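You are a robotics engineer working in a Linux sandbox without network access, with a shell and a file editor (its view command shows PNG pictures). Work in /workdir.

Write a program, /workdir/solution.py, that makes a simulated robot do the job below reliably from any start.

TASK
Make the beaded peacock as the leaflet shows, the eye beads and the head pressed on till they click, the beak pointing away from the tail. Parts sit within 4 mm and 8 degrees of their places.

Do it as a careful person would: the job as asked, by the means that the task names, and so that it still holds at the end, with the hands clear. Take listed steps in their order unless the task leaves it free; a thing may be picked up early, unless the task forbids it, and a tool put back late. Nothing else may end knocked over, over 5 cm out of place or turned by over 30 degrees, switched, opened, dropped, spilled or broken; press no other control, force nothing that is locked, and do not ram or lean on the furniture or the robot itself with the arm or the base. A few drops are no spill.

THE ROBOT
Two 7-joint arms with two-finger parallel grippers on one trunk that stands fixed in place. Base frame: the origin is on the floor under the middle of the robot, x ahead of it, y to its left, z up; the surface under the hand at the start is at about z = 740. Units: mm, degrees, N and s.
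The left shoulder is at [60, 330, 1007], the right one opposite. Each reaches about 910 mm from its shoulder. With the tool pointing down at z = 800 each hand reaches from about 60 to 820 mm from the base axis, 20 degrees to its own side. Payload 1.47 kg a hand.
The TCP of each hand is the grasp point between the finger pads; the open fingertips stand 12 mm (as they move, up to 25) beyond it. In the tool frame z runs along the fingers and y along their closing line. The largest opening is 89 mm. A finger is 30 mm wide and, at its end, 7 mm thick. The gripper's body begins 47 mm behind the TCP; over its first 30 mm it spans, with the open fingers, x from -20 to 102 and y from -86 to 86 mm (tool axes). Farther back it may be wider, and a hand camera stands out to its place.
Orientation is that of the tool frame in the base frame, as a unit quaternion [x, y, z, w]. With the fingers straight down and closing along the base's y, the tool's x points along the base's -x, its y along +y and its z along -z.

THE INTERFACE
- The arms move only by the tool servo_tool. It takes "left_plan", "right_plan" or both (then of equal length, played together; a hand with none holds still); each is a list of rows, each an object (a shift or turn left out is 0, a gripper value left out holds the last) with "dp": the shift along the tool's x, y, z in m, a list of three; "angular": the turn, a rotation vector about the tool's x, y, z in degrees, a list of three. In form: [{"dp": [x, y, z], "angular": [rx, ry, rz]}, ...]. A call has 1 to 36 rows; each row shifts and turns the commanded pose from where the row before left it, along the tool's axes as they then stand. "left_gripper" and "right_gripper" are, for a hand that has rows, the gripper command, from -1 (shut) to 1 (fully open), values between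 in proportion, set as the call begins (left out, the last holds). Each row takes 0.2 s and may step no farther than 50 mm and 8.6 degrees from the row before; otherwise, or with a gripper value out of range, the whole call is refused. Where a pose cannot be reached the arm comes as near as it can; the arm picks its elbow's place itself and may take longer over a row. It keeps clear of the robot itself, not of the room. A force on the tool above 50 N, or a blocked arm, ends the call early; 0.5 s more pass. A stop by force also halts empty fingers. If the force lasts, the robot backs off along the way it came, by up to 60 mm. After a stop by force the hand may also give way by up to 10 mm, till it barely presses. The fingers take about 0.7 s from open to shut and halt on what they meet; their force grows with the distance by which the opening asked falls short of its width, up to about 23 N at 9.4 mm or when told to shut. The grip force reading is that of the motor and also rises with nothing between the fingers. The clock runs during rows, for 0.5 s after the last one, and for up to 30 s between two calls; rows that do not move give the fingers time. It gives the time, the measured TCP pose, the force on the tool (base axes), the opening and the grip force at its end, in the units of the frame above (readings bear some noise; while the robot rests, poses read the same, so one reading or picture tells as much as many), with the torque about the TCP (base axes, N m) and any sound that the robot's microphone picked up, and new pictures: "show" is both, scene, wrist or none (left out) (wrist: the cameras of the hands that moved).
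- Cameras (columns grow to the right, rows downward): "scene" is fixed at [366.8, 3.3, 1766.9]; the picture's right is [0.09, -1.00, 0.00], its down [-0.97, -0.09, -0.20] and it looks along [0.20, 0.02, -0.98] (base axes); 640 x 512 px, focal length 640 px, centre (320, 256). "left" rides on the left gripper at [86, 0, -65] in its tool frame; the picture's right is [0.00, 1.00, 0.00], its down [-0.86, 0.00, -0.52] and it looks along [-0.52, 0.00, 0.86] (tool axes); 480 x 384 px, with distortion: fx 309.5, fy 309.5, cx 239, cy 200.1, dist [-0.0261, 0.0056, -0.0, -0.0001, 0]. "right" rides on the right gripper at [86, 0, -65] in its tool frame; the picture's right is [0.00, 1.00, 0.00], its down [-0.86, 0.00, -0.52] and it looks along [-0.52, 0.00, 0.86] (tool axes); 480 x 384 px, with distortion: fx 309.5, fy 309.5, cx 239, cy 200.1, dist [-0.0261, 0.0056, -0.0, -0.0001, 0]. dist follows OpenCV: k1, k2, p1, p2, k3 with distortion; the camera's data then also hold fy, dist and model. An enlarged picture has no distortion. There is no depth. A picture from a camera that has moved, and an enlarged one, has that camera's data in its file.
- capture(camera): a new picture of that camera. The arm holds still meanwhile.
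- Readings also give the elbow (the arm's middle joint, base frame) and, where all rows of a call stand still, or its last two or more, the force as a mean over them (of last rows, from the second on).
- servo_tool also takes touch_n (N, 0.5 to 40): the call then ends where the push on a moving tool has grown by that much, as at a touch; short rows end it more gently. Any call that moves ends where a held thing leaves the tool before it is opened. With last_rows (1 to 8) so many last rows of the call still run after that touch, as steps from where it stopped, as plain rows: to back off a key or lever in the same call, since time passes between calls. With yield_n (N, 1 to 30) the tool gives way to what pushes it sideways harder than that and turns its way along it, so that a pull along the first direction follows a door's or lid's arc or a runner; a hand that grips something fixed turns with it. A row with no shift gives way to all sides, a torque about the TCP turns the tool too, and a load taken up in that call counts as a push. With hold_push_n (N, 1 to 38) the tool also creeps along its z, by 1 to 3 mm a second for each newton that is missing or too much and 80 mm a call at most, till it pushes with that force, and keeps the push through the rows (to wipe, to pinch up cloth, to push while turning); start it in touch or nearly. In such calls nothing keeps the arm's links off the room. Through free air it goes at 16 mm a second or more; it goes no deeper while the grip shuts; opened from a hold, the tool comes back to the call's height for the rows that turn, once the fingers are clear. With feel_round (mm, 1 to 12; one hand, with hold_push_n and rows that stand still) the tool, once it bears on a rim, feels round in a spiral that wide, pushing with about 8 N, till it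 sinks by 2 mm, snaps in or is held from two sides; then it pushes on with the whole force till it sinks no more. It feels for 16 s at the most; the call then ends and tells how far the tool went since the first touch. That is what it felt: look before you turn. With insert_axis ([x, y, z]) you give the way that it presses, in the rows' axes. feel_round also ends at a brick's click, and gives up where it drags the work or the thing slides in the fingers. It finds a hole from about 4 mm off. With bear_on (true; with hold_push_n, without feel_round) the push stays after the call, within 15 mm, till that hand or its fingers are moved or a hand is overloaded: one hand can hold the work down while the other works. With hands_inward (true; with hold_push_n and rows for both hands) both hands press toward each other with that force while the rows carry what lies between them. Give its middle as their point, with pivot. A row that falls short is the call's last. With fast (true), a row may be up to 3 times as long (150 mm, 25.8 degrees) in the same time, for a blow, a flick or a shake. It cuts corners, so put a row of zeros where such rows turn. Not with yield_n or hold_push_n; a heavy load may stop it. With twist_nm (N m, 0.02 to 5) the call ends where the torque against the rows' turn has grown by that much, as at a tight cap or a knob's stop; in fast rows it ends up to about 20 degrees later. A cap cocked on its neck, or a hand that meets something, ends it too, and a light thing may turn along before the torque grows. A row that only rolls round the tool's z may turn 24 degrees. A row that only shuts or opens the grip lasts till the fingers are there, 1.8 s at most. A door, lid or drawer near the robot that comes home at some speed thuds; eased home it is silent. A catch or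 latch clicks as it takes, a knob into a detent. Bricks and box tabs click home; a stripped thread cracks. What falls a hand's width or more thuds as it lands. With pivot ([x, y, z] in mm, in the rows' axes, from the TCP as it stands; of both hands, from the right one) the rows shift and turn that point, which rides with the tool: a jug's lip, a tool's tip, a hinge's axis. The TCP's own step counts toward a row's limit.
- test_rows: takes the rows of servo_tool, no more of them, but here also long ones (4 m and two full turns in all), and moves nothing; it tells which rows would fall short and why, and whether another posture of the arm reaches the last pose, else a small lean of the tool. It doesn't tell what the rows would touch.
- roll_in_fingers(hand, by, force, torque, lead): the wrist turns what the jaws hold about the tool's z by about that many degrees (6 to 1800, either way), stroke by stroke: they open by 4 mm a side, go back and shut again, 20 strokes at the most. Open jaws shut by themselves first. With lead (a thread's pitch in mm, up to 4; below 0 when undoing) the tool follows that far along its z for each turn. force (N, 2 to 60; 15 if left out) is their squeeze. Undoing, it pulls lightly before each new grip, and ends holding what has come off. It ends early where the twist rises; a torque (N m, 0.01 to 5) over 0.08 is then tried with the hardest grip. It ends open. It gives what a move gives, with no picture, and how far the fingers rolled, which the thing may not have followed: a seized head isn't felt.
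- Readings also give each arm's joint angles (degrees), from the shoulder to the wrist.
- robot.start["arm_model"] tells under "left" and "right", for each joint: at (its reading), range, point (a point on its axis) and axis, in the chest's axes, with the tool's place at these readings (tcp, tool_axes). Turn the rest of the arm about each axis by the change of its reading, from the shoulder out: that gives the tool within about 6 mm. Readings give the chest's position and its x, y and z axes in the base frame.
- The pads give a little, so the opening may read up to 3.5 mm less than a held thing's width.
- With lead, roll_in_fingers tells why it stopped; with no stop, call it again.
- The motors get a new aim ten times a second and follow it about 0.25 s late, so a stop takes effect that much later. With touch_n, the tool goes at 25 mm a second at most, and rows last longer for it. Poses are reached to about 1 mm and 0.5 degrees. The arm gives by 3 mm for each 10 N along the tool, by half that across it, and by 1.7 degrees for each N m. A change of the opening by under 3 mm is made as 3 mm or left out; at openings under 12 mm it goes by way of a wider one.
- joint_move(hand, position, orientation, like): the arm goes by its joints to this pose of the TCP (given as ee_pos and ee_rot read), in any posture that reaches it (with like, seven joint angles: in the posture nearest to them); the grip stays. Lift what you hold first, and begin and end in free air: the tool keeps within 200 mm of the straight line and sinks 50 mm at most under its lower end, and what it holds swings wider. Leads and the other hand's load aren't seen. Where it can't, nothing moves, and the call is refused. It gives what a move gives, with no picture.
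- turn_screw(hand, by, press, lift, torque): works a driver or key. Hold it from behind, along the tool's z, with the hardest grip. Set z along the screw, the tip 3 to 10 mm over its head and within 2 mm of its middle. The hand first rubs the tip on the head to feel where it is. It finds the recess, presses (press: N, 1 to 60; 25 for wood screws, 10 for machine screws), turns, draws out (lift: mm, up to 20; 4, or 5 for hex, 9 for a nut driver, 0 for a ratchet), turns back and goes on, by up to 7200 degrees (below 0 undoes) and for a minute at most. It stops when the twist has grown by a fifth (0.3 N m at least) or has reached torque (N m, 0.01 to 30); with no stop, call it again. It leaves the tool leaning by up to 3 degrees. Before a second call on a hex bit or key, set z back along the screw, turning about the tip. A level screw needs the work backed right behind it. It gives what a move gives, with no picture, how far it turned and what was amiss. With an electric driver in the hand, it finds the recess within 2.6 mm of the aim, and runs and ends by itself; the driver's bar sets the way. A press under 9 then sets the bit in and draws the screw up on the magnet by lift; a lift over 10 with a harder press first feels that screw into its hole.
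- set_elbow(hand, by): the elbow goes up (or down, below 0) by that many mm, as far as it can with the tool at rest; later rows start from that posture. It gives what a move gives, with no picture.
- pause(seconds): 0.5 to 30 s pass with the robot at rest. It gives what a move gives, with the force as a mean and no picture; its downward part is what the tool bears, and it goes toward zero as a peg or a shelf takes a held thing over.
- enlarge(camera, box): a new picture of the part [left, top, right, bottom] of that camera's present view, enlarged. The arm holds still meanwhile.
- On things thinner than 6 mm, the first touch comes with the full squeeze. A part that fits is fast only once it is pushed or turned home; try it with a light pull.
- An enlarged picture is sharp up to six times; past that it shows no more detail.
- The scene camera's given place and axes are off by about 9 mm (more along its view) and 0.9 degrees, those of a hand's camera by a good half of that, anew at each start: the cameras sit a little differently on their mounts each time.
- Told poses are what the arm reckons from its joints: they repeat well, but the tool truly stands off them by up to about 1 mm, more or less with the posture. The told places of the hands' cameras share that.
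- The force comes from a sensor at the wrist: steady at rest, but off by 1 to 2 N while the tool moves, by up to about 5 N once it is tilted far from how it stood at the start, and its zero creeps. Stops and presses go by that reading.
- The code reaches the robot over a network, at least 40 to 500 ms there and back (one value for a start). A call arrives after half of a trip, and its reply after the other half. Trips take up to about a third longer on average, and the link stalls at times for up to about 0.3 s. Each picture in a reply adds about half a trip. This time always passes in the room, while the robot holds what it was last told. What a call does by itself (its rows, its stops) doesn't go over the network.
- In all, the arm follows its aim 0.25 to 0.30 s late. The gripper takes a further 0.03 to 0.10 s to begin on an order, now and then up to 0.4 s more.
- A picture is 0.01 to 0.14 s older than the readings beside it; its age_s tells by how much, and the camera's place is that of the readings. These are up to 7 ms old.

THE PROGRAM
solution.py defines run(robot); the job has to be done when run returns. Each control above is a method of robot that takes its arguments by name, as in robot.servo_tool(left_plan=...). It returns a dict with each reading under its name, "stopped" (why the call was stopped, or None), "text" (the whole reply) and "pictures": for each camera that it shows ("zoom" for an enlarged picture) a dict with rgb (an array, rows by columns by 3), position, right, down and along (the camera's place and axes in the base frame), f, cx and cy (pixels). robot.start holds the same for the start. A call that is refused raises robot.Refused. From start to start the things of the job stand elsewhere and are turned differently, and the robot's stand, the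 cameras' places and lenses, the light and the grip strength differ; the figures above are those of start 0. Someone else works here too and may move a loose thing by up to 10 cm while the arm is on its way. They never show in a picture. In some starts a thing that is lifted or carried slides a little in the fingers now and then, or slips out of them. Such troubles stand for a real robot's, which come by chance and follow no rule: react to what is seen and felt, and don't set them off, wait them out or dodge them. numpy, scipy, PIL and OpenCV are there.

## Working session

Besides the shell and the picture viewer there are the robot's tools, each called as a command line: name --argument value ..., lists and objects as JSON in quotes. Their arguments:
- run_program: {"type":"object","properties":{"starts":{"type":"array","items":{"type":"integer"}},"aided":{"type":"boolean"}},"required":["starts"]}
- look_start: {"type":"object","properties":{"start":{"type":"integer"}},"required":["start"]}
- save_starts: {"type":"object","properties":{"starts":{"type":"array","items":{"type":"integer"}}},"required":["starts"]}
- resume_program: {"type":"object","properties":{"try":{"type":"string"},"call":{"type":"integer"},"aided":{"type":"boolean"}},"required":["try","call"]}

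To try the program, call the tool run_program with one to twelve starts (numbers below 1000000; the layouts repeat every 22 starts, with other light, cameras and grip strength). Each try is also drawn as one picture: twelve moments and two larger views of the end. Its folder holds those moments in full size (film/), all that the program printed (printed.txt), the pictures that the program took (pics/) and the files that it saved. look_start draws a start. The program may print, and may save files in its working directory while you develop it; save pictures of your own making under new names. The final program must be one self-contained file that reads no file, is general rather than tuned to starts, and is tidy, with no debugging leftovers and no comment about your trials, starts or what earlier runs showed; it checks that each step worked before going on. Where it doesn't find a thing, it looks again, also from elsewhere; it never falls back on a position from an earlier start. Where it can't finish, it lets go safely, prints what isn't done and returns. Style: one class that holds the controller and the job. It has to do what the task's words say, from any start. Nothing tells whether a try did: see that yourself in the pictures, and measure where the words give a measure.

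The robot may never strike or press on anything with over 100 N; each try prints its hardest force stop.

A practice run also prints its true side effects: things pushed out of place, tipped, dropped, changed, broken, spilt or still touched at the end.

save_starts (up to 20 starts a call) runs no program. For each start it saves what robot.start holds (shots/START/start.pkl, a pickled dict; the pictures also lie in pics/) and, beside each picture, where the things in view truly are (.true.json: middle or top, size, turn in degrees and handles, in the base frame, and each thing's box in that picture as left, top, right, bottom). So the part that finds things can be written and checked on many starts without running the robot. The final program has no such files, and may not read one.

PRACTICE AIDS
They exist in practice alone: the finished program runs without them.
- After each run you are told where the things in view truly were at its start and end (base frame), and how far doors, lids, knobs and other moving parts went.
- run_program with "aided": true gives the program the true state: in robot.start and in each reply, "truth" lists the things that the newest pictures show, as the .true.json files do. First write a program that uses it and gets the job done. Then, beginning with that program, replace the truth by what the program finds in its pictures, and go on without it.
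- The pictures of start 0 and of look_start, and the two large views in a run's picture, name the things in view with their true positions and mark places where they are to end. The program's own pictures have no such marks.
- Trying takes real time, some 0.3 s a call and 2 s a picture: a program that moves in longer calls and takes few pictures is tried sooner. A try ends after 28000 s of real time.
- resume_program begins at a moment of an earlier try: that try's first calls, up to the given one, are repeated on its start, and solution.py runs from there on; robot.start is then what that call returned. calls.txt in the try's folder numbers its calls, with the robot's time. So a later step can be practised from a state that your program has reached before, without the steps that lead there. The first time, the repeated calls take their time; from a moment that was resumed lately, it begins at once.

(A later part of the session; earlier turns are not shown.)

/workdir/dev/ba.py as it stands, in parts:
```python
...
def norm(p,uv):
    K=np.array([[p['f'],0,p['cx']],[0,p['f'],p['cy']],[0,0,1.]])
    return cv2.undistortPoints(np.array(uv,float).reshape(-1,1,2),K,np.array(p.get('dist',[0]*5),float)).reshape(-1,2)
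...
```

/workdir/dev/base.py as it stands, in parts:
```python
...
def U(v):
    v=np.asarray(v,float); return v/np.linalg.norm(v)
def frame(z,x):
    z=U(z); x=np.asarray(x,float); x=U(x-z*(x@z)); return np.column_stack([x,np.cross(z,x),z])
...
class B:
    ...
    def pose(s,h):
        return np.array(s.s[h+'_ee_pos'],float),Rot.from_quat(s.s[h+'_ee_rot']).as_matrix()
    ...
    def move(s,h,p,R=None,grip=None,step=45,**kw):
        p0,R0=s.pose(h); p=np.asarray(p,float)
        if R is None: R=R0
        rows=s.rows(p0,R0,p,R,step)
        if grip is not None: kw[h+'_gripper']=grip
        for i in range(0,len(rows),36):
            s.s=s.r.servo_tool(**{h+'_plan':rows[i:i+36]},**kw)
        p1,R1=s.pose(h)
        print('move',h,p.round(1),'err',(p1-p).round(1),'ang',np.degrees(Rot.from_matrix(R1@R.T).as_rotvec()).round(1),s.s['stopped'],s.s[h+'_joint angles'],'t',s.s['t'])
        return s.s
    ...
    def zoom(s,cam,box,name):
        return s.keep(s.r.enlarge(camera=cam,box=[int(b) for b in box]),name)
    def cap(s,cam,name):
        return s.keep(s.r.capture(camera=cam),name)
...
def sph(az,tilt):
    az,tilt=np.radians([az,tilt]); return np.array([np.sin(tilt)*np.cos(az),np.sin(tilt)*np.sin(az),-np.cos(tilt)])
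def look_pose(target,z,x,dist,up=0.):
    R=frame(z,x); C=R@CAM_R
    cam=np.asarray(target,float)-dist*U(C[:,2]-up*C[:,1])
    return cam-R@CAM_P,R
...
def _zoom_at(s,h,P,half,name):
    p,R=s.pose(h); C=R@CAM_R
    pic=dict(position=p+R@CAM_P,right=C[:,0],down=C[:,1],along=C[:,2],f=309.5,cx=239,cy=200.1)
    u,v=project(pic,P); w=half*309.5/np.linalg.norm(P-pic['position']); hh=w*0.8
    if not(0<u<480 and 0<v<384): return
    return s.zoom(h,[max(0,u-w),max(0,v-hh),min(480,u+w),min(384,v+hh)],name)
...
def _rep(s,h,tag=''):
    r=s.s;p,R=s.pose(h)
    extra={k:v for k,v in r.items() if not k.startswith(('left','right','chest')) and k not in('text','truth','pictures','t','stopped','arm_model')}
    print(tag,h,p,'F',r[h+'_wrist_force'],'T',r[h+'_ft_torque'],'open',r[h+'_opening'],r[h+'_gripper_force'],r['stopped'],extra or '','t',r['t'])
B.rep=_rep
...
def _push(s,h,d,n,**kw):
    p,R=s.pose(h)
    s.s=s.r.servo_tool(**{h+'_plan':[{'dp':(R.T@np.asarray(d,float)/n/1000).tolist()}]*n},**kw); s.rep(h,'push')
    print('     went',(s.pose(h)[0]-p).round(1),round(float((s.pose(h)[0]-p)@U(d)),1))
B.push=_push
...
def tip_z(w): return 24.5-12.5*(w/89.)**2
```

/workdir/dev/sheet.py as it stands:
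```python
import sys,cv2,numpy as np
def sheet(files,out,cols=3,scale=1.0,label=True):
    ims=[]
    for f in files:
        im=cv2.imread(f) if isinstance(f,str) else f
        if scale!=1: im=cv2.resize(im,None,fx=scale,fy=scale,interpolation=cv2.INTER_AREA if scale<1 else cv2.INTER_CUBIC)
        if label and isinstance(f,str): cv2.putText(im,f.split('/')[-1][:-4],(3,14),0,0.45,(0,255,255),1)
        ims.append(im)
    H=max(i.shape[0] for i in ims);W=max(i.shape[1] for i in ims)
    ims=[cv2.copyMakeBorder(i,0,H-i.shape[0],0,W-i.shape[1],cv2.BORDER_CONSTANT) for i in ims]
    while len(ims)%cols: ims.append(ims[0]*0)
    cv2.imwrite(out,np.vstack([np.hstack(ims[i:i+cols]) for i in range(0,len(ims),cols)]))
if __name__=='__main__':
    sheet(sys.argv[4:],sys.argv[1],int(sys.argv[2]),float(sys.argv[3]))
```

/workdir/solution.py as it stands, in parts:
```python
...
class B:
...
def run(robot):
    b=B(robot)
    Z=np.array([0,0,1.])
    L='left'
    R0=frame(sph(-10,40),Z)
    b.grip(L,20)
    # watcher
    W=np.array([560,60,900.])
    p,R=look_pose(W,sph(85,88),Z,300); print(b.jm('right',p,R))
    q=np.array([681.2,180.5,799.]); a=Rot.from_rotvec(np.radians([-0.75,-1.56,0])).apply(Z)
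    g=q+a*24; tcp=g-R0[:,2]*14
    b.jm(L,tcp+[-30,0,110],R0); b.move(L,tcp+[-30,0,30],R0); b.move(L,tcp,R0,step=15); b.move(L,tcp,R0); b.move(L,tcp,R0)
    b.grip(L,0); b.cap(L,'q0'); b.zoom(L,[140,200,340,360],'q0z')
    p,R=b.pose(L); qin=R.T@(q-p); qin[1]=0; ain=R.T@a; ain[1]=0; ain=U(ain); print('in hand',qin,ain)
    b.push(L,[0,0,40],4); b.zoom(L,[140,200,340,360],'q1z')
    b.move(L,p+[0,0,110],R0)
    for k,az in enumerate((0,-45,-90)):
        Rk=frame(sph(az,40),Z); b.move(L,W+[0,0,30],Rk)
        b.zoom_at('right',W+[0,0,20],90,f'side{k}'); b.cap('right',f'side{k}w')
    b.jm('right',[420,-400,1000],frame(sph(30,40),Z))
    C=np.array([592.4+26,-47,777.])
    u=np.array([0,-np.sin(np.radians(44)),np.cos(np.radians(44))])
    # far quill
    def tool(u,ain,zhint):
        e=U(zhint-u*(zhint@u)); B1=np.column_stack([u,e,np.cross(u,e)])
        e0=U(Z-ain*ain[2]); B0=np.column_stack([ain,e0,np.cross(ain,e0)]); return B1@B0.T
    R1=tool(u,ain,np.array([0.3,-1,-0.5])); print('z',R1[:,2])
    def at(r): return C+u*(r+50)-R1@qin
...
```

```bash
cd /workdir; d=$(ls -d runs/* | tail -1); cut -c1-230 $d/printed.txt; python3 dev/sheet.py v/a.png 4 1 $d/{q0z,q1z,side?,i0,i0z,i1z,i2,s?z,s3,s3r,side0w}_*.png
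```

```text
grip left [ 482.7  626.2 1034.7] F [0.1, -0.1, -0.1] T [0.01, 0.01, 0.0] open 19.5 0.1 None  t 1.9
jm right [ 543.5 -128.5  975.9] err [-0.1 -0.1  0.2] ang [-0.2 -0.2  0.1] None [-72.8, 65.3, 82.5, 127.4, 39.8, 38.7, -121.0] [188.9, -570.9, 1123.0] t 8.3
True
jm left [641.7 182.4 943.7] err [-0.3  0.2 -0. ] ang [0.1 0.1 0.1] None [-43.2, 17.5, 55.6, 123.1, -64.1, 13.2, 55.0] [175.0, 377.9, 1277.0] t 11.2
move left [641.7 182.4 863.7] err [ 0.9 -0.5  0.1] ang [-0.  -0.  -0.3] None [-30.5, 27.4, 41.2, 118.9, -95.9, 11.6, 82.3] t 12.4
move left [671.7 182.4 833.7] err [-0.2  0.7  0.1] ang [ 0.  -0.   0.1] None [-27.3, 35.7, 38.9, 112.0, -100.4, 14.1, 83.6] t 13.7
move left [671.7 182.4 833.7] err [-0.9 -0.8  0.3] ang [ 0.  -0.   0.1] None [-27.1, 35.7, 39.0, 112.0, -100.3, 14.2, 83.7] t 14.7
move left [671.7 182.4 833.7] err [ 0.4  0.2 -1.3] ang [0.1 0.1 0.1] None [-27.1, 36.0, 38.8, 111.8, -100.5, 14.2, 83.7] t 15.7
grip left [672.1 182.3 832.7] F [0.1, -0.7, 0.2] T [-0.07, 0.05, -0.03] open 3.8 25.0 None  t 17.7
in hand [-14.52542909   0.          31.79216607] [ 0.61944297  0.         -0.78504166]
push left [671.6 182.3 873.3] F [0.1, 0.2, -0.3] T [-0.03, 0.01, -0.03] open 3.8 25.7 None  t 19.9
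     went [-0.5  0.  40.6] 40.6
move left [672.1 182.3 942.7] err [ 0.4  1.1 -0.2] ang [-0.   0.1 -0.4] None [-38.2, 23.4, 51.6, 116.5, -64.4, 15.9, 52.2] t 21.6
move left [560.  60. 930.] err [ 0.7 -0.5 -0.3] ang [-0.3 -0.2  0.1] None [-20.7, 11.1, 53.4, 125.6, -71.8, 28.7, 89.6] t 24.0
move left [560.  60. 930.] err [-0.8 -0.5  0.3] ang [ 0.2  0.  -0.1] None [-52.3, 30.7, 75.5, 129.9, -58.7, 10.3, 21.6] t 27.4
move left [560.  60. 930.] err [ 0.1  0.6 -0.2] ang [-0.   0.1  0.2] None [-52.7, 69.0, 89.0, 113.1, -44.5, 48.5, -43.0] t 30.4
jm right [ 420 -400 1000] err [ 0.1 -0.4  0.3] ang [ 0.   0.1 -0.3] None [-115.1, -84.4, 47.9, 150.3, 89.1, 121.6, -106.5] [217.1, -85.2, 1070.9] t 35.0
z [ 0.16771111  0.11638808 -0.97894167]
move left [ 616.2 -148.2  923.3] err [-4.2 12.1 -1.6] ang [-2.   0.3 -0.7] None [37.7, 70.1, 39.6, 18.7, -47.1, 92.4, -29.8] t 38.4
move left [ 616.2 -134.3  878.9] err [0.9 0.1 2.1] ang [-0.   0.1  0.2] None [35.6, 70.1, 36.7, 26.2, -45.9, 87.6, -26.7] t 40.1
move left [ 616.2 -134.3  878.9] err [-0.4 -0.1 -0.2] ang [-0.   0.1  0.2] None [34.6, 69.1, 37.0, 29.0, -46.0, 86.5, -25.7] t 41.9
push left [ 616.4 -120.5  863.8] F [0.5, 0.3, 1.0] T [0.13, 0.0, -0.01] open 3.8 25.4 None  t 45.4
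     went [  0.6  13.9 -14.9] 20.4
push left [ 616.1 -115.6  859.5] F [0.1, 0.5, 0.8] T [-0.02, 0.01, -0.01] open 3.8 25.0 stopped in row 7 (left hand): the force on the tool changed by as much as was asked; the commanded pose now lies on the row's line, as far alo
     went [-0.3  4.9 -4.3] 6.5
tip radius 23.112082942004832
grip left [ 615.8 -116.8  859.2] F [0.2, 0.0, 0.0] T [0.0, 0.03, 0.0] open 19.8 0.0 None  t 49.8
push left [ 608.9 -121.9  903.1] F [0.3, -0.2, -0.2] T [0.03, 0.05, 0.01] open 19.8 0.0 None  t 51.1
     went [-6.9 -5.1 43.9] 44.7
push left [ 608.  -122.1  953.5] F [0.3, 0.2, 0.1] T [-0.03, 0.05, 0.01] open 19.8 0.0 None  t 52.7
     went [-0.9 -0.2 50.4] 50.4
truth quill [619.0, -98.0, 829.0] 19.0 46
move left [521.7 143.8 918.3] err [ 0.7 -0.1 -0.2] ang [-0.3  0.   0.2] None [-57.8, -8.6, 71.1, 151.6, -36.7, -17.9, 36.5] t 56.6
move left [521.7 143.8 808.3] err [-0.1  0.5 -1.1] ang [-0.1  0.   0.1] None [-110.6, -34.0, 125.5, 150.3, -27.8, -43.4, 41.1] t 58.1
move left [521.7 143.8 768.3] err [-0.4 -0.1  0.8] ang [ 0.5  0.  -0.4] None [-113.7, -43.7, 130.3, 147.8, -24.2, -49.7, 42.7] t 59.5
move left [521.7 143.8 768.3] err [-0.3  0.1 -0.5] ang [0.  0.1 0.2] None [-114.0, -43.8, 130.6, 147.8, -23.9, -49.9, 43.2] t 60.4
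grip left [521.5 144.3 768.3] F [0.4, 1.2, 2.0] T [0.0, -0.01, -0.01] open 17.9 28.2 None  t 62.6
move left [521.7 143.8 938.3] err [-0.1 -1.   1. ] ang [-0.2 -0.1 -0.1] None [-28.2, -7.9, 39.6, 149.2, -50.5, -13.0, 47.0] t 65.6
truth quill [619.0, -98.0, 829.0] 19.0 46
move left [ 615.8 -165.2  914.7] err [-0.   2.6 -1.1] ang [-0.1  0.2  0.4] None [41.9, 68.0, 10.5, 22.2, -17.7, 82.8, -31.9] t 69.6
move left [ 615.8 -151.3  900.3] err [ 1.7 -2.2  0.1] ang [-0.1 -0.1 -0.1] None [35.7, 59.6, 20.2, 41.2, -26.4, 74.1, -28.0] t 71.3[ WARN:0@0.052] global loadsave.cpp:275 findDecoder imread_('runs/007_start4/s3r_*.png'): can't open/read file: check file path/integrity
Traceback (most recent call last):
  File "/workdir/dev/sheet.py", line 14, in <module>
    sheet(sys.argv[4:],sys.argv[1],int(sys.argv[2]),float(sys.argv[3]))
    ~~~~~^^^^^^^^^^^^^^^^^^^^^^^^^^^^^^^^^^^^^^^^^^^^^^^^^^^^^^^^^^^^^^
  File "/workdir/dev/sheet.py", line 9, in sheet
    H=max(i.shape[0] for i in ims);W=max(i.shape[1] for i in ims)
  File "/workdir/dev/sheet.py", line 9, in <genexpr>
    H=max(i.shape[0] for i in ims);W=max(i.shape[1] for i in ims)
          ^^^^^^^
AttributeError: 'NoneType' object has no attribute 'shape'
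```

View /workdir/v/a.png

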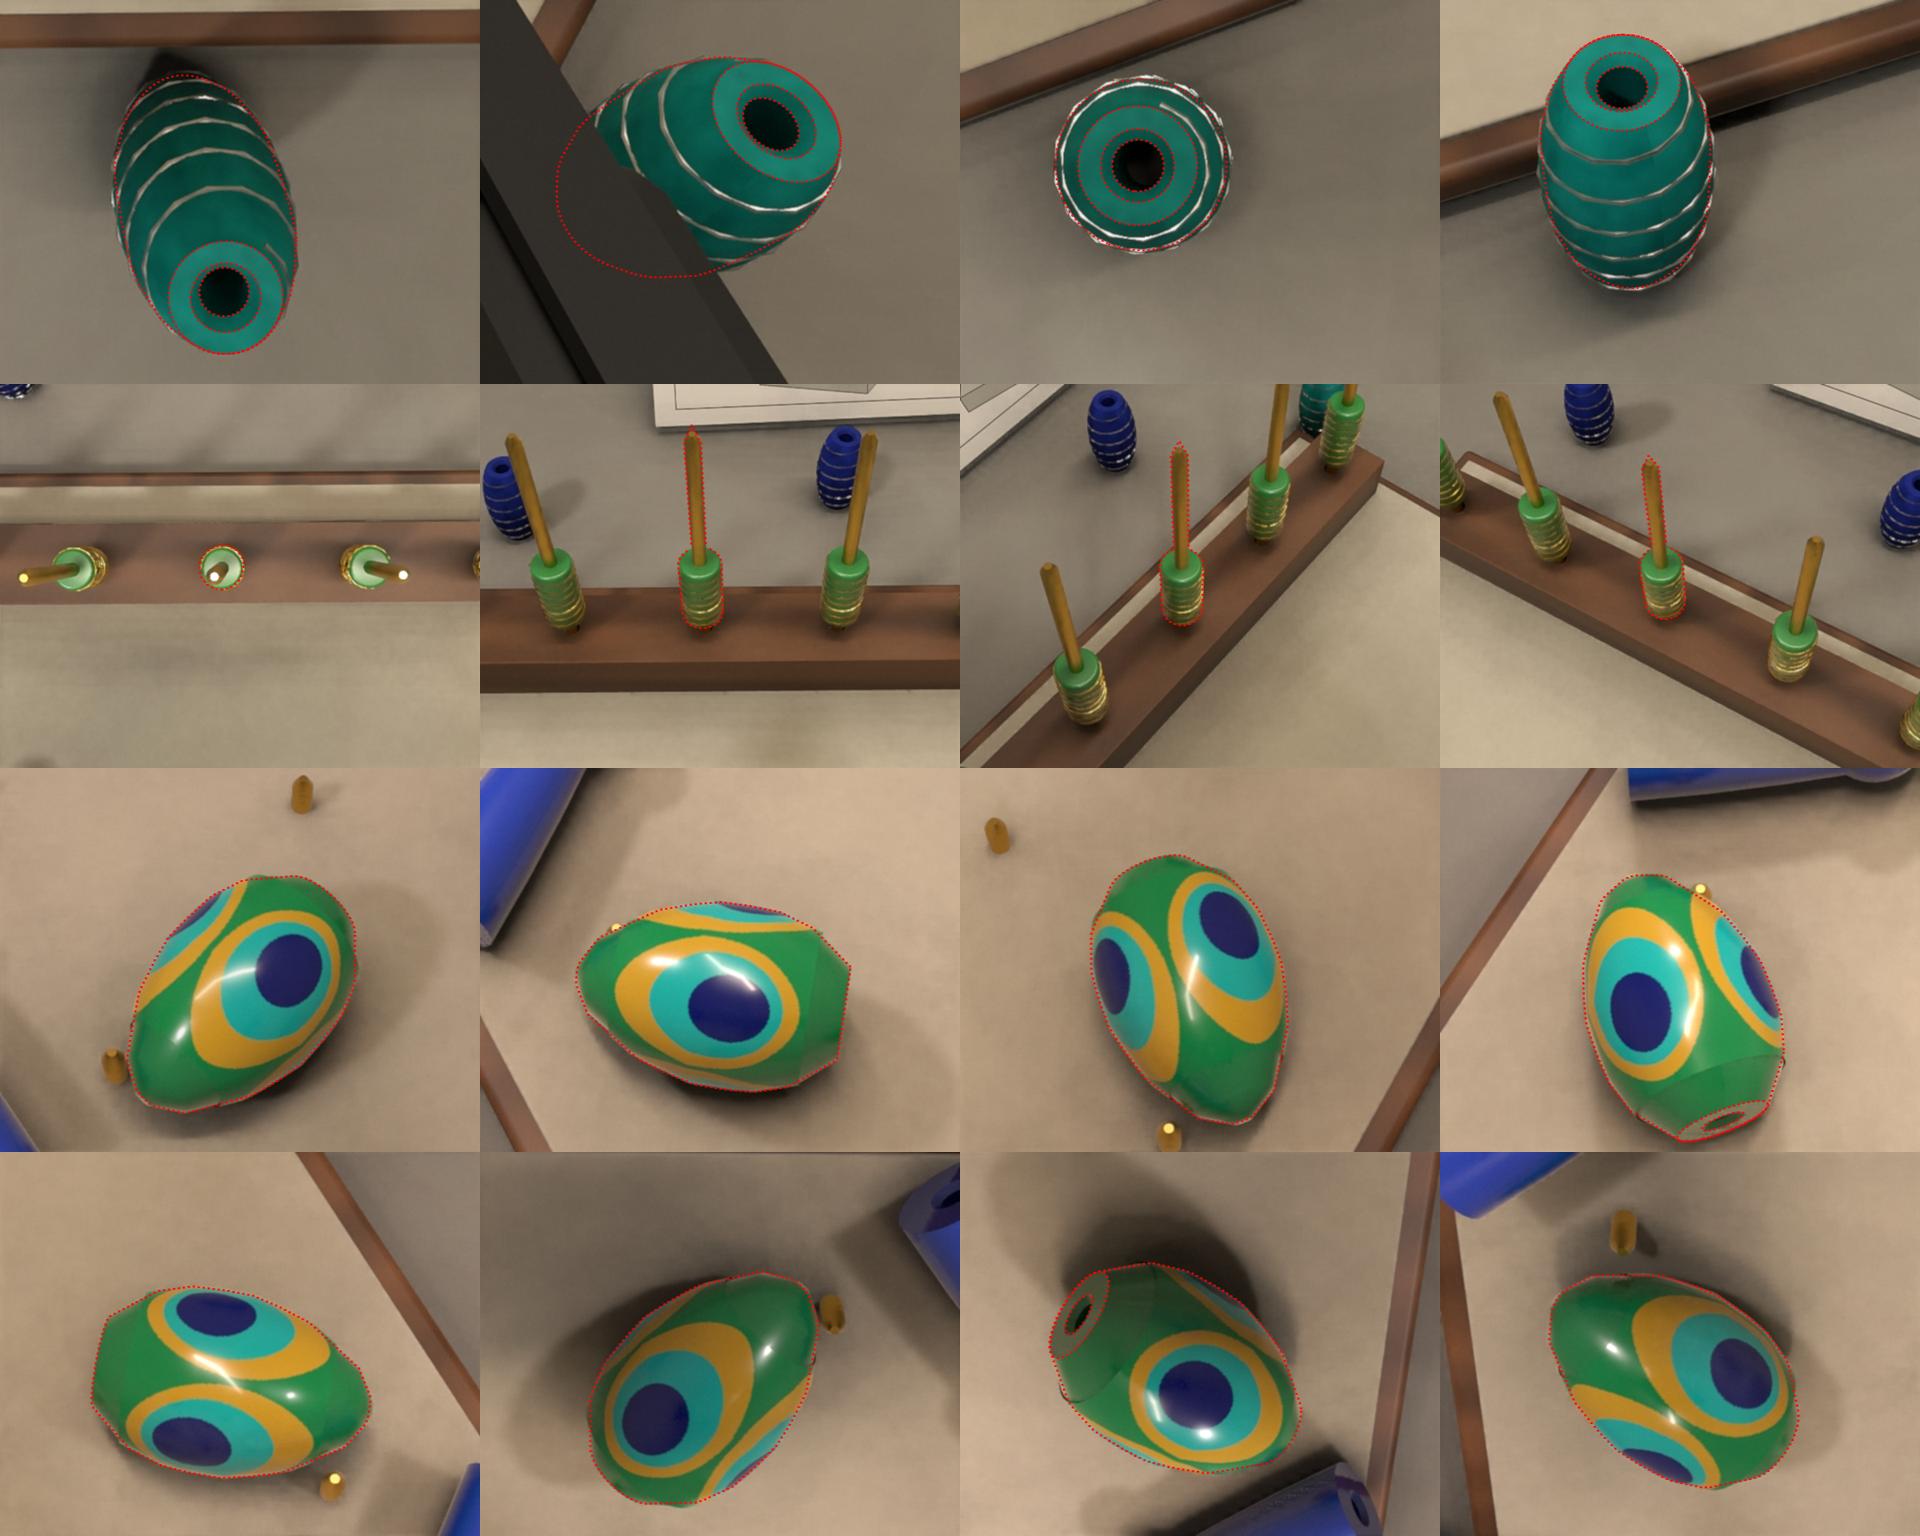

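```bash
cd /workdir
d=runs/007_start4; python3 dev/sheet.py v/c.png 4 1 $d/{q0z,q1z,side?,i0,i0z,i1z,i2,s?z,s3,side0w}_*.png
```

```text
(no output)
```

View /workdir/v/c.png

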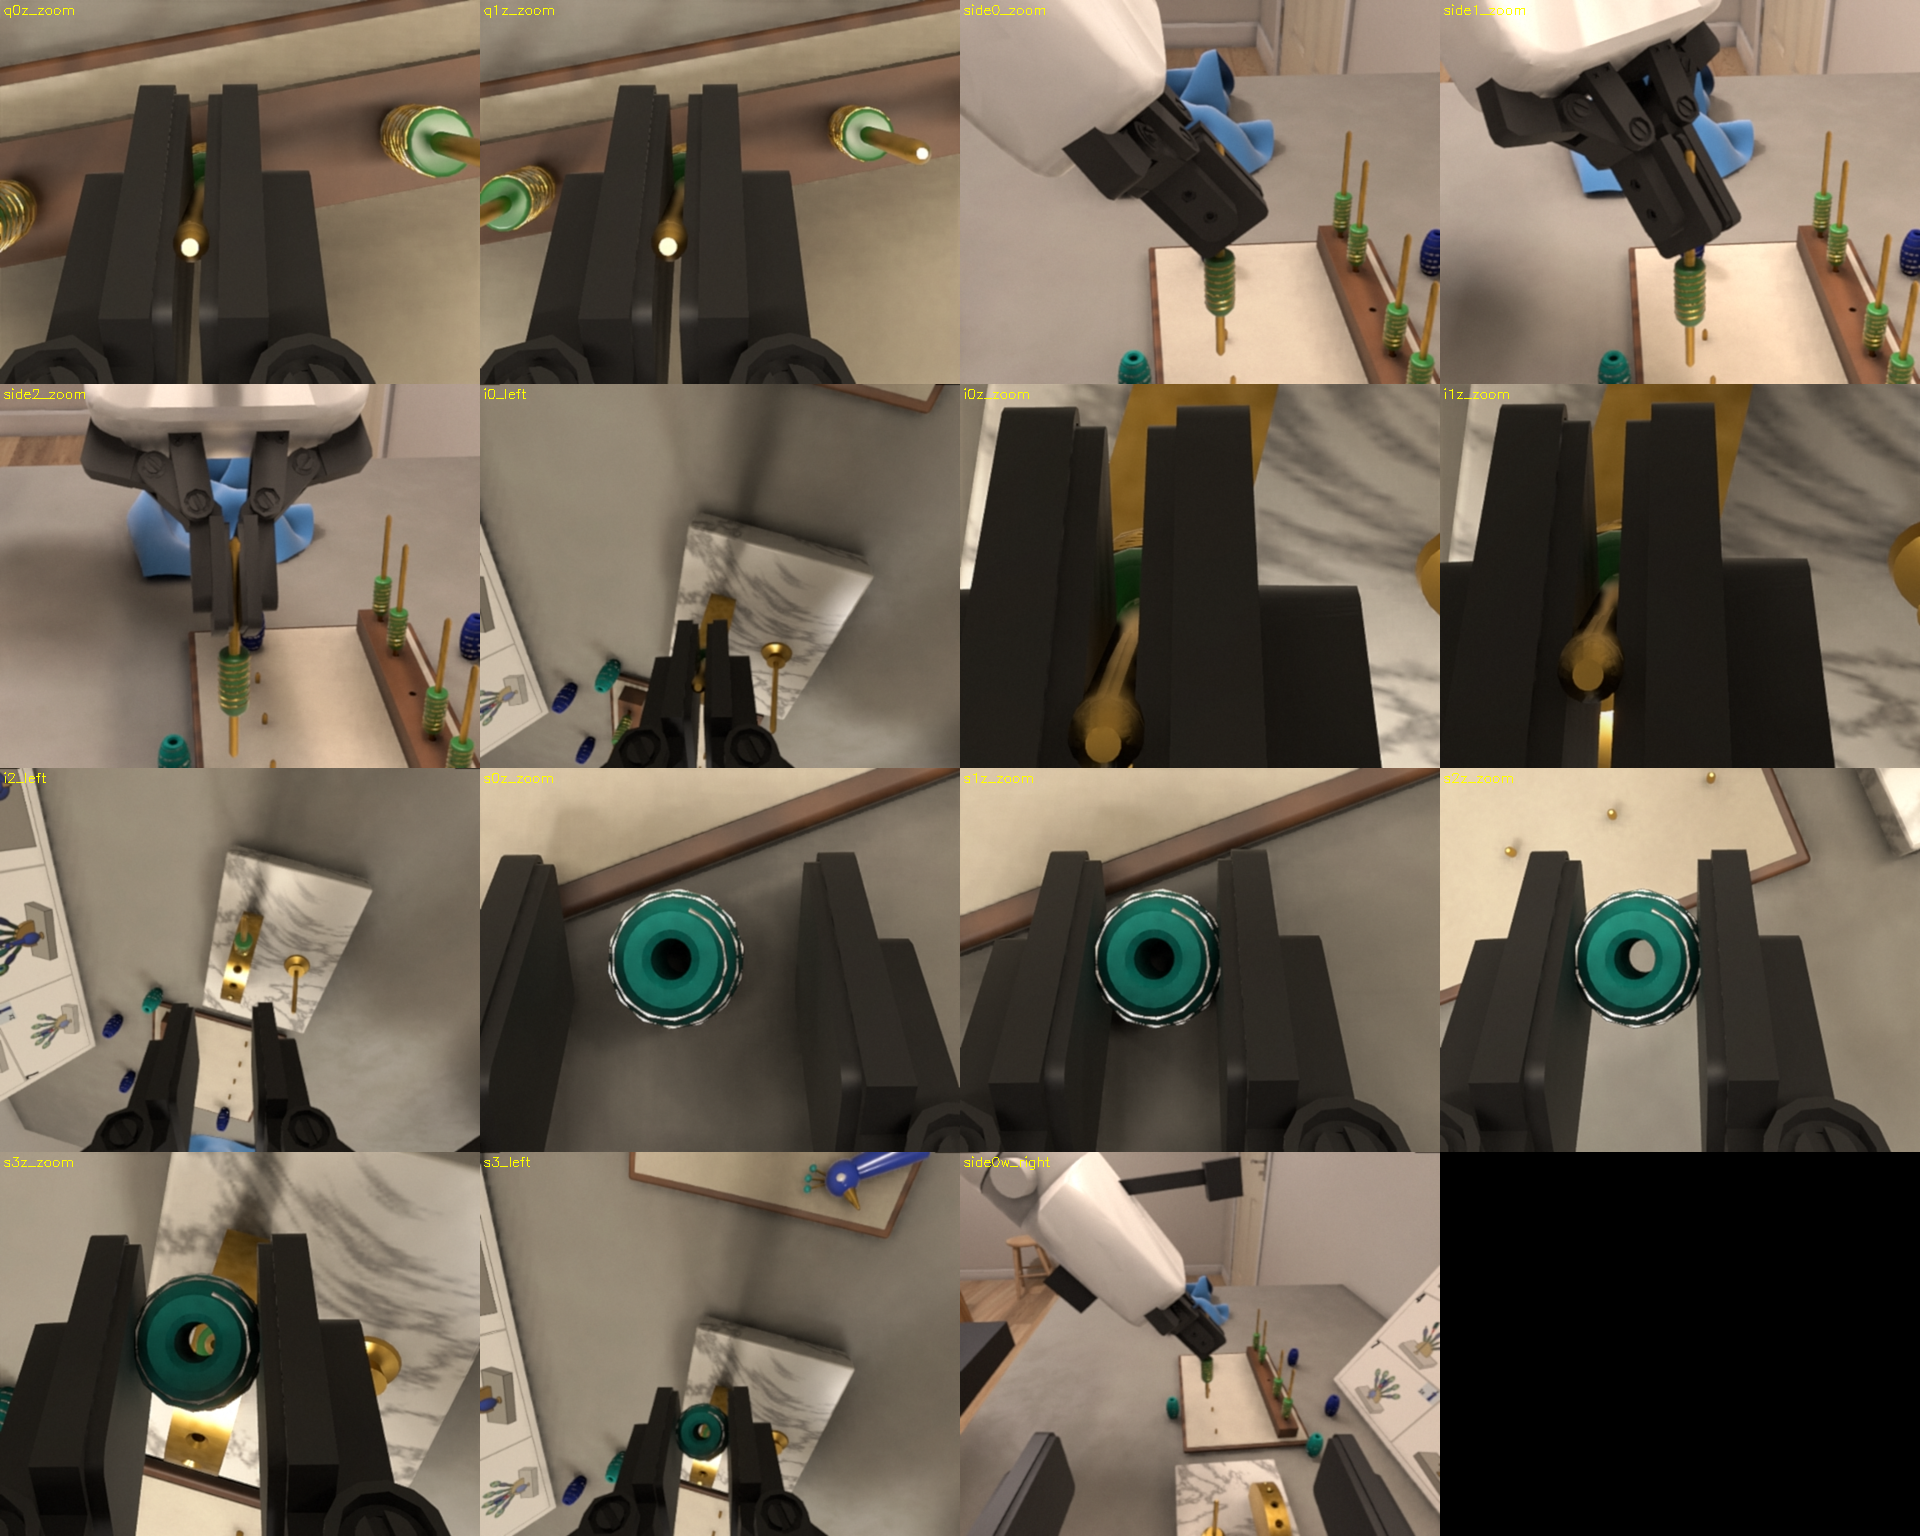

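```bash
cd /workdir; python3 - <<'EOF'
s=open('dev/base.py').read()
s=s.replace("        p0,R0=s.pose(h); p=np.asarray(p,float)\n        if R is None: R=R0\n","        p0,R0=s.cmd[h]; p=np.asarray(p,float)\n        if R is None: R=R0\n        s.cmd[h]=(p,R)\n")
s=s.replace("    p1,R1=s.pose(h)\n    print('jm'","    p1,R1=s.pose(h); s.cmd[h]=(np.array(p,float),R)\n    print('jm'")
s=s.replace("""    p,R=s.pose(h)
    s.s=s.r.servo_tool(**{h+'_plan':[{'dp':(R.T@np.asarray(d,float)/n/1000).tolist()}]*n},**kw); s.rep(h,'push')
""","""    p,R=s.cmd[h]; d=np.asarray(d,float)
    s.s=s.r.servo_tool(**{h+'_plan':[{'dp':(R.T@d/n/1000).tolist()}]*n},**kw); s.rep(h,'push')
    s.cmd[h]=(p+d,R) if not s.s['stopped'] and not 'hold_push_n' in kw else (p+U(d+1e-9)*((s.pose(h)[0]-p)@U(d+1e-9)),R)
    if 'hold_push_n' in kw: s.cmd[h]=s.pose(h)
""")
s=s.replace("r['stopped'],extra or ''","(r['stopped'] or '')[:30],{k[:25]:v for k,v in extra.items() if 'stopped' not in k} or ''").replace("round(float((s.pose(h)[0]-p)@U(d)),1))","round(float((s.pose(h)[0]-p)@U(d+1e-9)),1))")
open('dev/base.py','w').write(s)
t=open('solution.py').read(); t=t[t.index('def run'):]
t='\n'.join(l for l in t.split('\n') if not any(k in l for k in ('watcher','look_pose(W','for k,az','Rk=',"f'side","[420,-400")))
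t=t.replace("; b.move(L,tcp,R0); b.move(L,tcp,R0)","")
import re
t=re.sub(r";? ?b\.(zoom|cap|zoom_at)\([^;\n]*\)","",t)
t='\n'.join(l for l in t.split('\n') if l.strip())+'\n'
t=t.replace("    L='left'\n","    L='left'; print(b.jm('right',[420,-400,1000],frame(sph(30,40),Z),like=[0,0,0,130,0,10,0]))\n")
t+='''
    tip=qc+U(qc-(C+u*32))*50; u2=U(qc-(C+u*32)); R1=tool(u2,ain,np.array([0.3,-1,-0.5])); print('u2',u2)
    b.move(L,tip+u2*(17+5)-R1@sin,R1)
    b.push(L,-u2*25,10,touch_n=4); b.push(L,-u2*35,10,touch_n=4)
    b.grip(L,30); b.push(L,-R1[:,2]*45,3); b.push(L,Z*50,2); b.cap(L,'t1')
    b.truth('teal',C);b.truth('quill',C)
    b.move(L,[450,350,1000],frame(sph(-20,30),Z))
    # small moves
    H='right'; rng=np.random.default_rng(0)
    p,R=look_pose([570,0,765],sph(30,30),Z,150); b.move(H,p+[0,0,60],R); b.move(H,p,R)
    for i in range(16):
        b.move(H,p+(rng.uniform(-1,1,3) if i%4 else 0)*(1 if i<10 else 0),R); b.s['cmd']=b.cmd[H]; b.zoom(H,[180,150,300,246],f'j{i:02d}')
    b.move(H,p+[0,0,100],R)
    # eye bead
    e=np.array([580.8,-298.9,761.5]); a=np.array([np.cos(np.radians(140.2)),np.sin(np.radians(140.2)),-0.045]); a=U(a)
    R0=frame(sph(-39.8,10),-a); tcp=e-R0[:,2]*(tip_z(27)-7)
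    b.jm(H,tcp+[0,0,120],R0); b.move(H,tcp+[0,0,35],R0,grip=-0.1); b.move(H,tcp,R0,step=12); b.grip(H,0)
    p,R=b.pose(H); ein=R.T@(e-p); ein[1]=0; ain=R.T@a; ain[1]=0; ain=U(ain)
    b.move(H,tcp+[0,0,170],R0); b.zoom(H,[140,200,340,360],'e1')
    t=b.truth('quill',C); qc=np.array(t['centre']);u2=U(qc-(C+u*32));tip=qc+u2*50
    R1=tool(u2,ain,np.array([1,0.3,-0.3])); print('z',R1[:,2],R1[:,0])
    b.jm(H,tip+u2*(20.5+40)-R1@ein,R1); b.move(H,tip+u2*(20.5+6)-R1@ein,R1); b.zoom(H,[140,160,340,320],'e2')
    b.push(H,-u2*25,12,touch_n=4); b.zoom(H,[140,160,340,320],'e3')
    for i in range(10):
        b.push(H,-u2*1.0,1)
        if np.linalg.norm(b.s['right_wrist_force'])>36: break
    b.zoom(H,[140,160,340,320],'e4'); b.truth('plinth',C); b.truth('eye',C); b.truth('quill',C)
'''
open('solution.py','w').write(s+t)
EOF
python3 -m py_compile solution.py
```

```text
Sorry: IndentationError: unindent does not match any outer indentation level (solution.py, line 125)
```

run_program --starts '[4]' --aided true

```text
start 4: the program crashed; ended at 0 s after 0 calls; force stops 0; side effects: none; picture: runs/008_start4/film.png
truly, at the start (base frame, mm): peacock plinth middle [593.0, -47.0, 785.0], turned -90.0 degrees; quill middle [682.0, 265.0, 799.0], turned 90.0 degrees; large navy silk bead middle [590.0, 264.0, 766.0], turned 90.0 degrees; quill middle [682.0, 223.0, 799.0], turned 90.0 degrees; large teal silk bead middle [533.0, 140.0, 757.0], turned -40.0 degrees; quill middle [682.0, 181.0, 799.0], turned 90.0 degrees; large navy silk bead middle [750.0, 254.0, 757.0], turned -38.0 degrees; quill middle [682.0, 139.0, 799.0], turned 90.0 degrees; large teal silk bead middle [711.0, 59.0, 757.0], turned -35.0 degrees; quill middle [682.0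, 97.0, 799.0], turned 90.0 degrees; large navy silk bead middle [765.0, 127.0, 757.0], turned -65.0 degrees; lapis body bead middle [529.0, -376.0, 761.0], turned -147.0 degrees; eye bead middle [740.0, -261.0, 753.0], turned -128.0 degrees; eye bead middle [702.0, -358.0, 762.0], turned 9.0 degrees; eye bead middle [749.0, -353.0, 753.0], turned -84.0 degrees; eye bead middle [581.0, -299.0, 762.0], turned 59.0 degrees
truly, at the end (base frame, mm): peacock plinth middle [593.0, -47.0, 785.0], turned -90.0 degrees; quill middle [682.0, 265.0, 799.0], turned 90.0 degrees; large navy silk bead middle [590.0, 264.0, 766.0], turned 90.0 degrees; quill middle [682.0, 223.0, 799.0], turned 90.0 degrees; large teal silk bead middle [533.0, 140.0, 757.0], turned -40.0 degrees; quill middle [682.0, 181.0, 799.0], turned 90.0 degrees; large navy silk bead middle [750.0, 254.0, 757.0], turned -38.0 degrees; quill middle [682.0, 139.0, 799.0], turned 90.0 degrees; large teal silk bead middle [711.0, 59.0, 757.0], turned -35.0 degrees; quill middle [682.0, 97.0, 799.0], turned 90.0 degrees; large navy silk bead middle [765.0, 127.0, 757.0], turned -65.0 degrees; lapis body bead middle [529.0, -376.0, 761.0], turned -147.0 degrees; eye bead middle [740.0, -261.0, 753.0], turned -128.0 degrees; eye bead middle [702.0, -358.0, 762.0], turned 9.0 degrees; eye bead middle [749.0, -353.0, 753.0], turned -84.0 degrees; eye bead middle [581.0, -299.0, 762.0], turned 59.0 degrees
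Traceback (most recent call last):
  File "solution.py", line 125
    ; b.grip(L,0)
                 ^
IndentationError: unindent does not match any outer indentation level
```

```bash
cd /workdir; d=$(ls -d runs/* | tail -1); cut -c1-200 $d/printed.txt | sed -n '22,200p' | grep -v went | head -48; python3 dev/sheet.py v/c.png 3 1 $d/{t1,e?}_*.png
```

```text
[ WARN:0@0.007] global loadsave.cpp:275 findDecoder imread_('runs/008_start4/t1_*.png'): can't open/read file: check file path/integrity
[ WARN:0@0.007] global loadsave.cpp:275 findDecoder imread_('runs/008_start4/e?_*.png'): can't open/read file: check file path/integrity
Traceback (most recent call last):
  File "/workdir/dev/sheet.py", line 14, in <module>
    sheet(sys.argv[4:],sys.argv[1],int(sys.argv[2]),float(sys.argv[3]))
    ~~~~~^^^^^^^^^^^^^^^^^^^^^^^^^^^^^^^^^^^^^^^^^^^^^^^^^^^^^^^^^^^^^^
  File "/workdir/dev/sheet.py", line 9, in sheet
    H=max(i.shape[0] for i in ims);W=max(i.shape[1] for i in ims)
  File "/workdir/dev/sheet.py", line 9, in <genexpr>
    H=max(i.shape[0] for i in ims);W=max(i.shape[1] for i in ims)
          ^^^^^^^
AttributeError: 'NoneType' object has no attribute 'shape'
```

View /workdir/v/c.png

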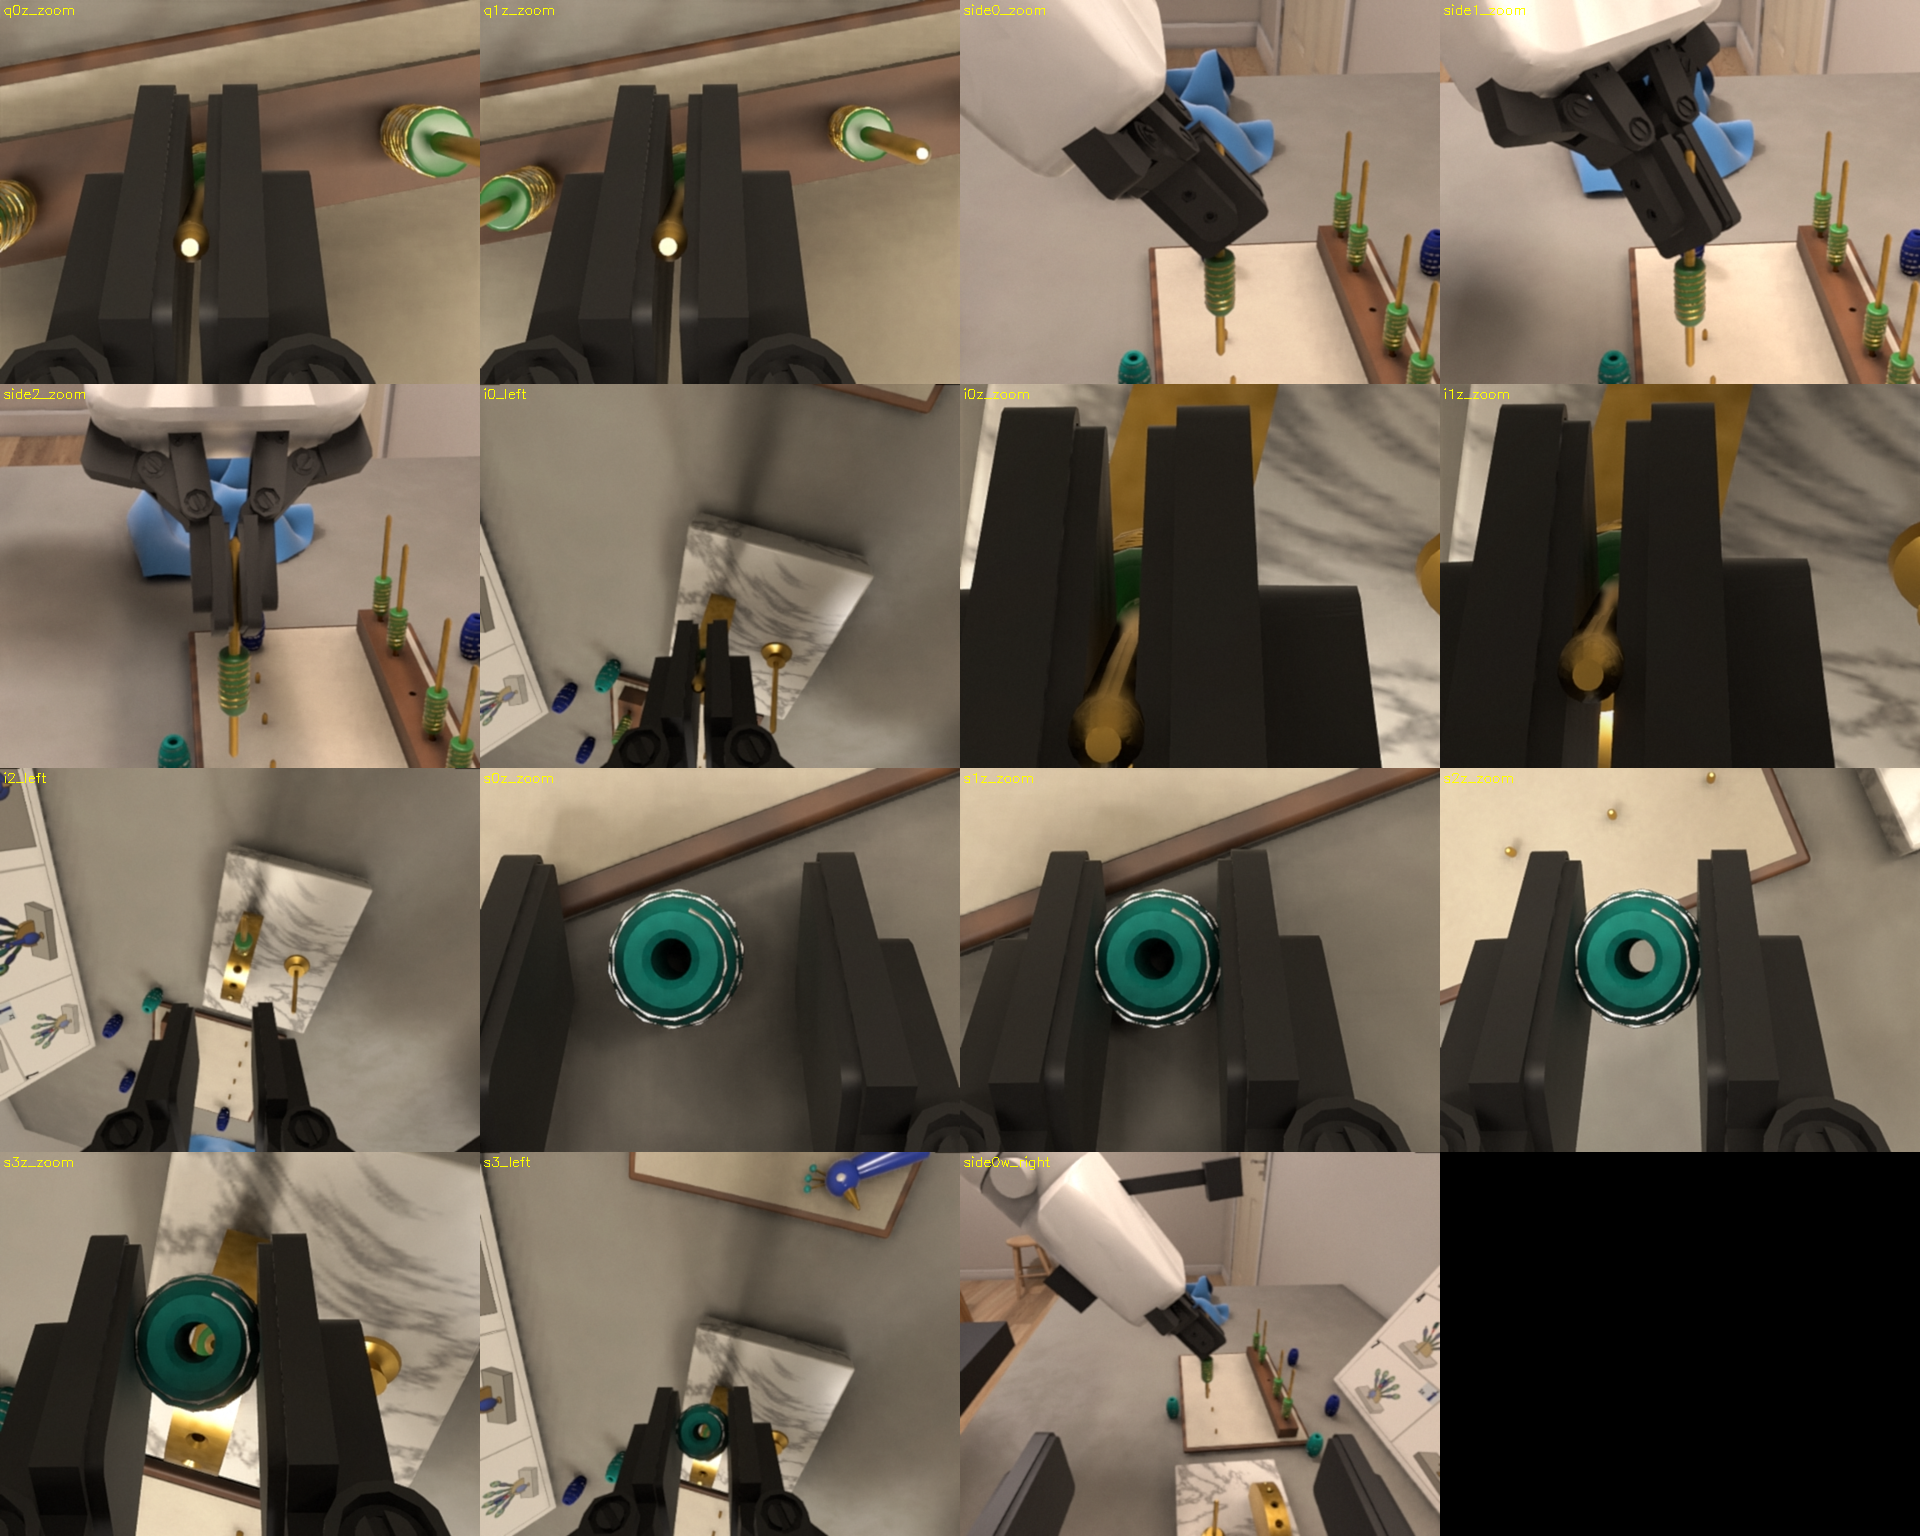

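```bash
cd /workdir; sed -i 's/^ *; b\./    b./' solution.py; python3 -m py_compile solution.py && sed -n '/^def run/,/# small/p' solution.py | cut -c1-170
```

```text
def run(robot):
    b=B(robot)
    Z=np.array([0,0,1.])
    L='left'; print(b.jm('right',[420,-400,1000],frame(sph(30,40),Z),like=[0,0,0,130,0,10,0]))
    R0=frame(sph(-10,40),Z)
    b.grip(L,20)
    W=np.array([560,60,900.])
    q=np.array([681.2,180.5,799.]); a=Rot.from_rotvec(np.radians([-0.75,-1.56,0])).apply(Z)
    g=q+a*24; tcp=g-R0[:,2]*14
    b.jm(L,tcp+[-30,0,110],R0); b.move(L,tcp+[-30,0,30],R0); b.move(L,tcp,R0,step=15)
    b.grip(L,0)
    p,R=b.pose(L); qin=R.T@(q-p); qin[1]=0; ain=R.T@a; ain[1]=0; ain=U(ain); print('in hand',qin,ain)
    b.push(L,[0,0,40],4)
    b.move(L,p+[0,0,110],R0)
    C=np.array([592.4+26,-47,777.])
    u=np.array([0,-np.sin(np.radians(44)),np.cos(np.radians(44))])
    # far quill
    def tool(u,ain,zhint):
        e=U(zhint-u*(zhint@u)); B1=np.column_stack([u,e,np.cross(u,e)])
        e0=U(Z-ain*ain[2]); B0=np.column_stack([ain,e0,np.cross(ain,e0)]); return B1@B0.T
    R1=tool(u,ain,np.array([0.3,-1,-0.5])); print('z',R1[:,2])
    def at(r): return C+u*(r+50)-R1@qin
    b.move(L,at(70)+[0,0,30],R1); b.move(L,at(50),R1); b.move(L,at(50),R1)
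    b.push(L,-u*20,10,touch_n=5)
    b.push(L,-u*20,10,touch_n=5)
    print('tip radius',(b.pose(L)[0]+b.pose(L)[1]@qin-C)@u-50)
    b.grip(L,20); b.push(L,-R1[:,2]*45,3); b.push(L,Z*50,2)
    b.truth('quill',C)
    # silk bead
    s=np.array([532.3,139.9,757.]); R0=frame(sph(-20,45),Z); tcp=s-R0[:,2]*16
    b.move(L,tcp+[0,0,150],R0,grip=-0.2); b.move(L,tcp+[0,0,40],R0); b.move(L,tcp,R0,step=15); b.move(L,tcp,R0)
    b.grip(L,0)
    p,R=b.pose(L); sin=R.T@(s-p); sin[1]=0; ain=R.T@Z
    b.move(L,tcp+[0,0,170],R0)
    t=b.truth('quill',C); qc=np.array(t['centre']); 
    R1=tool(u,ain,np.array([0.3,-1,-0.5]))
    b.move(L,qc+u*(50+17+30)-R1@sin,R1);b.move(L,qc+u*(50+17+10)-R1@sin,R1)

    tip=qc+U(qc-(C+u*32))*50; u2=U(qc-(C+u*32)); R1=tool(u2,ain,np.array([0.3,-1,-0.5])); print('u2',u2)
    b.move(L,tip+u2*(17+5)-R1@sin,R1)
    b.push(L,-u2*25,10,touch_n=4); b.push(L,-u2*35,10,touch_n=4)
    b.grip(L,30); b.push(L,-R1[:,2]*45,3); b.push(L,Z*50,2); b.cap(L,'t1')
    b.truth('teal',C);b.truth('quill',C)
    b.move(L,[450,350,1000],frame(sph(-20,30),Z))
    # small moves
```

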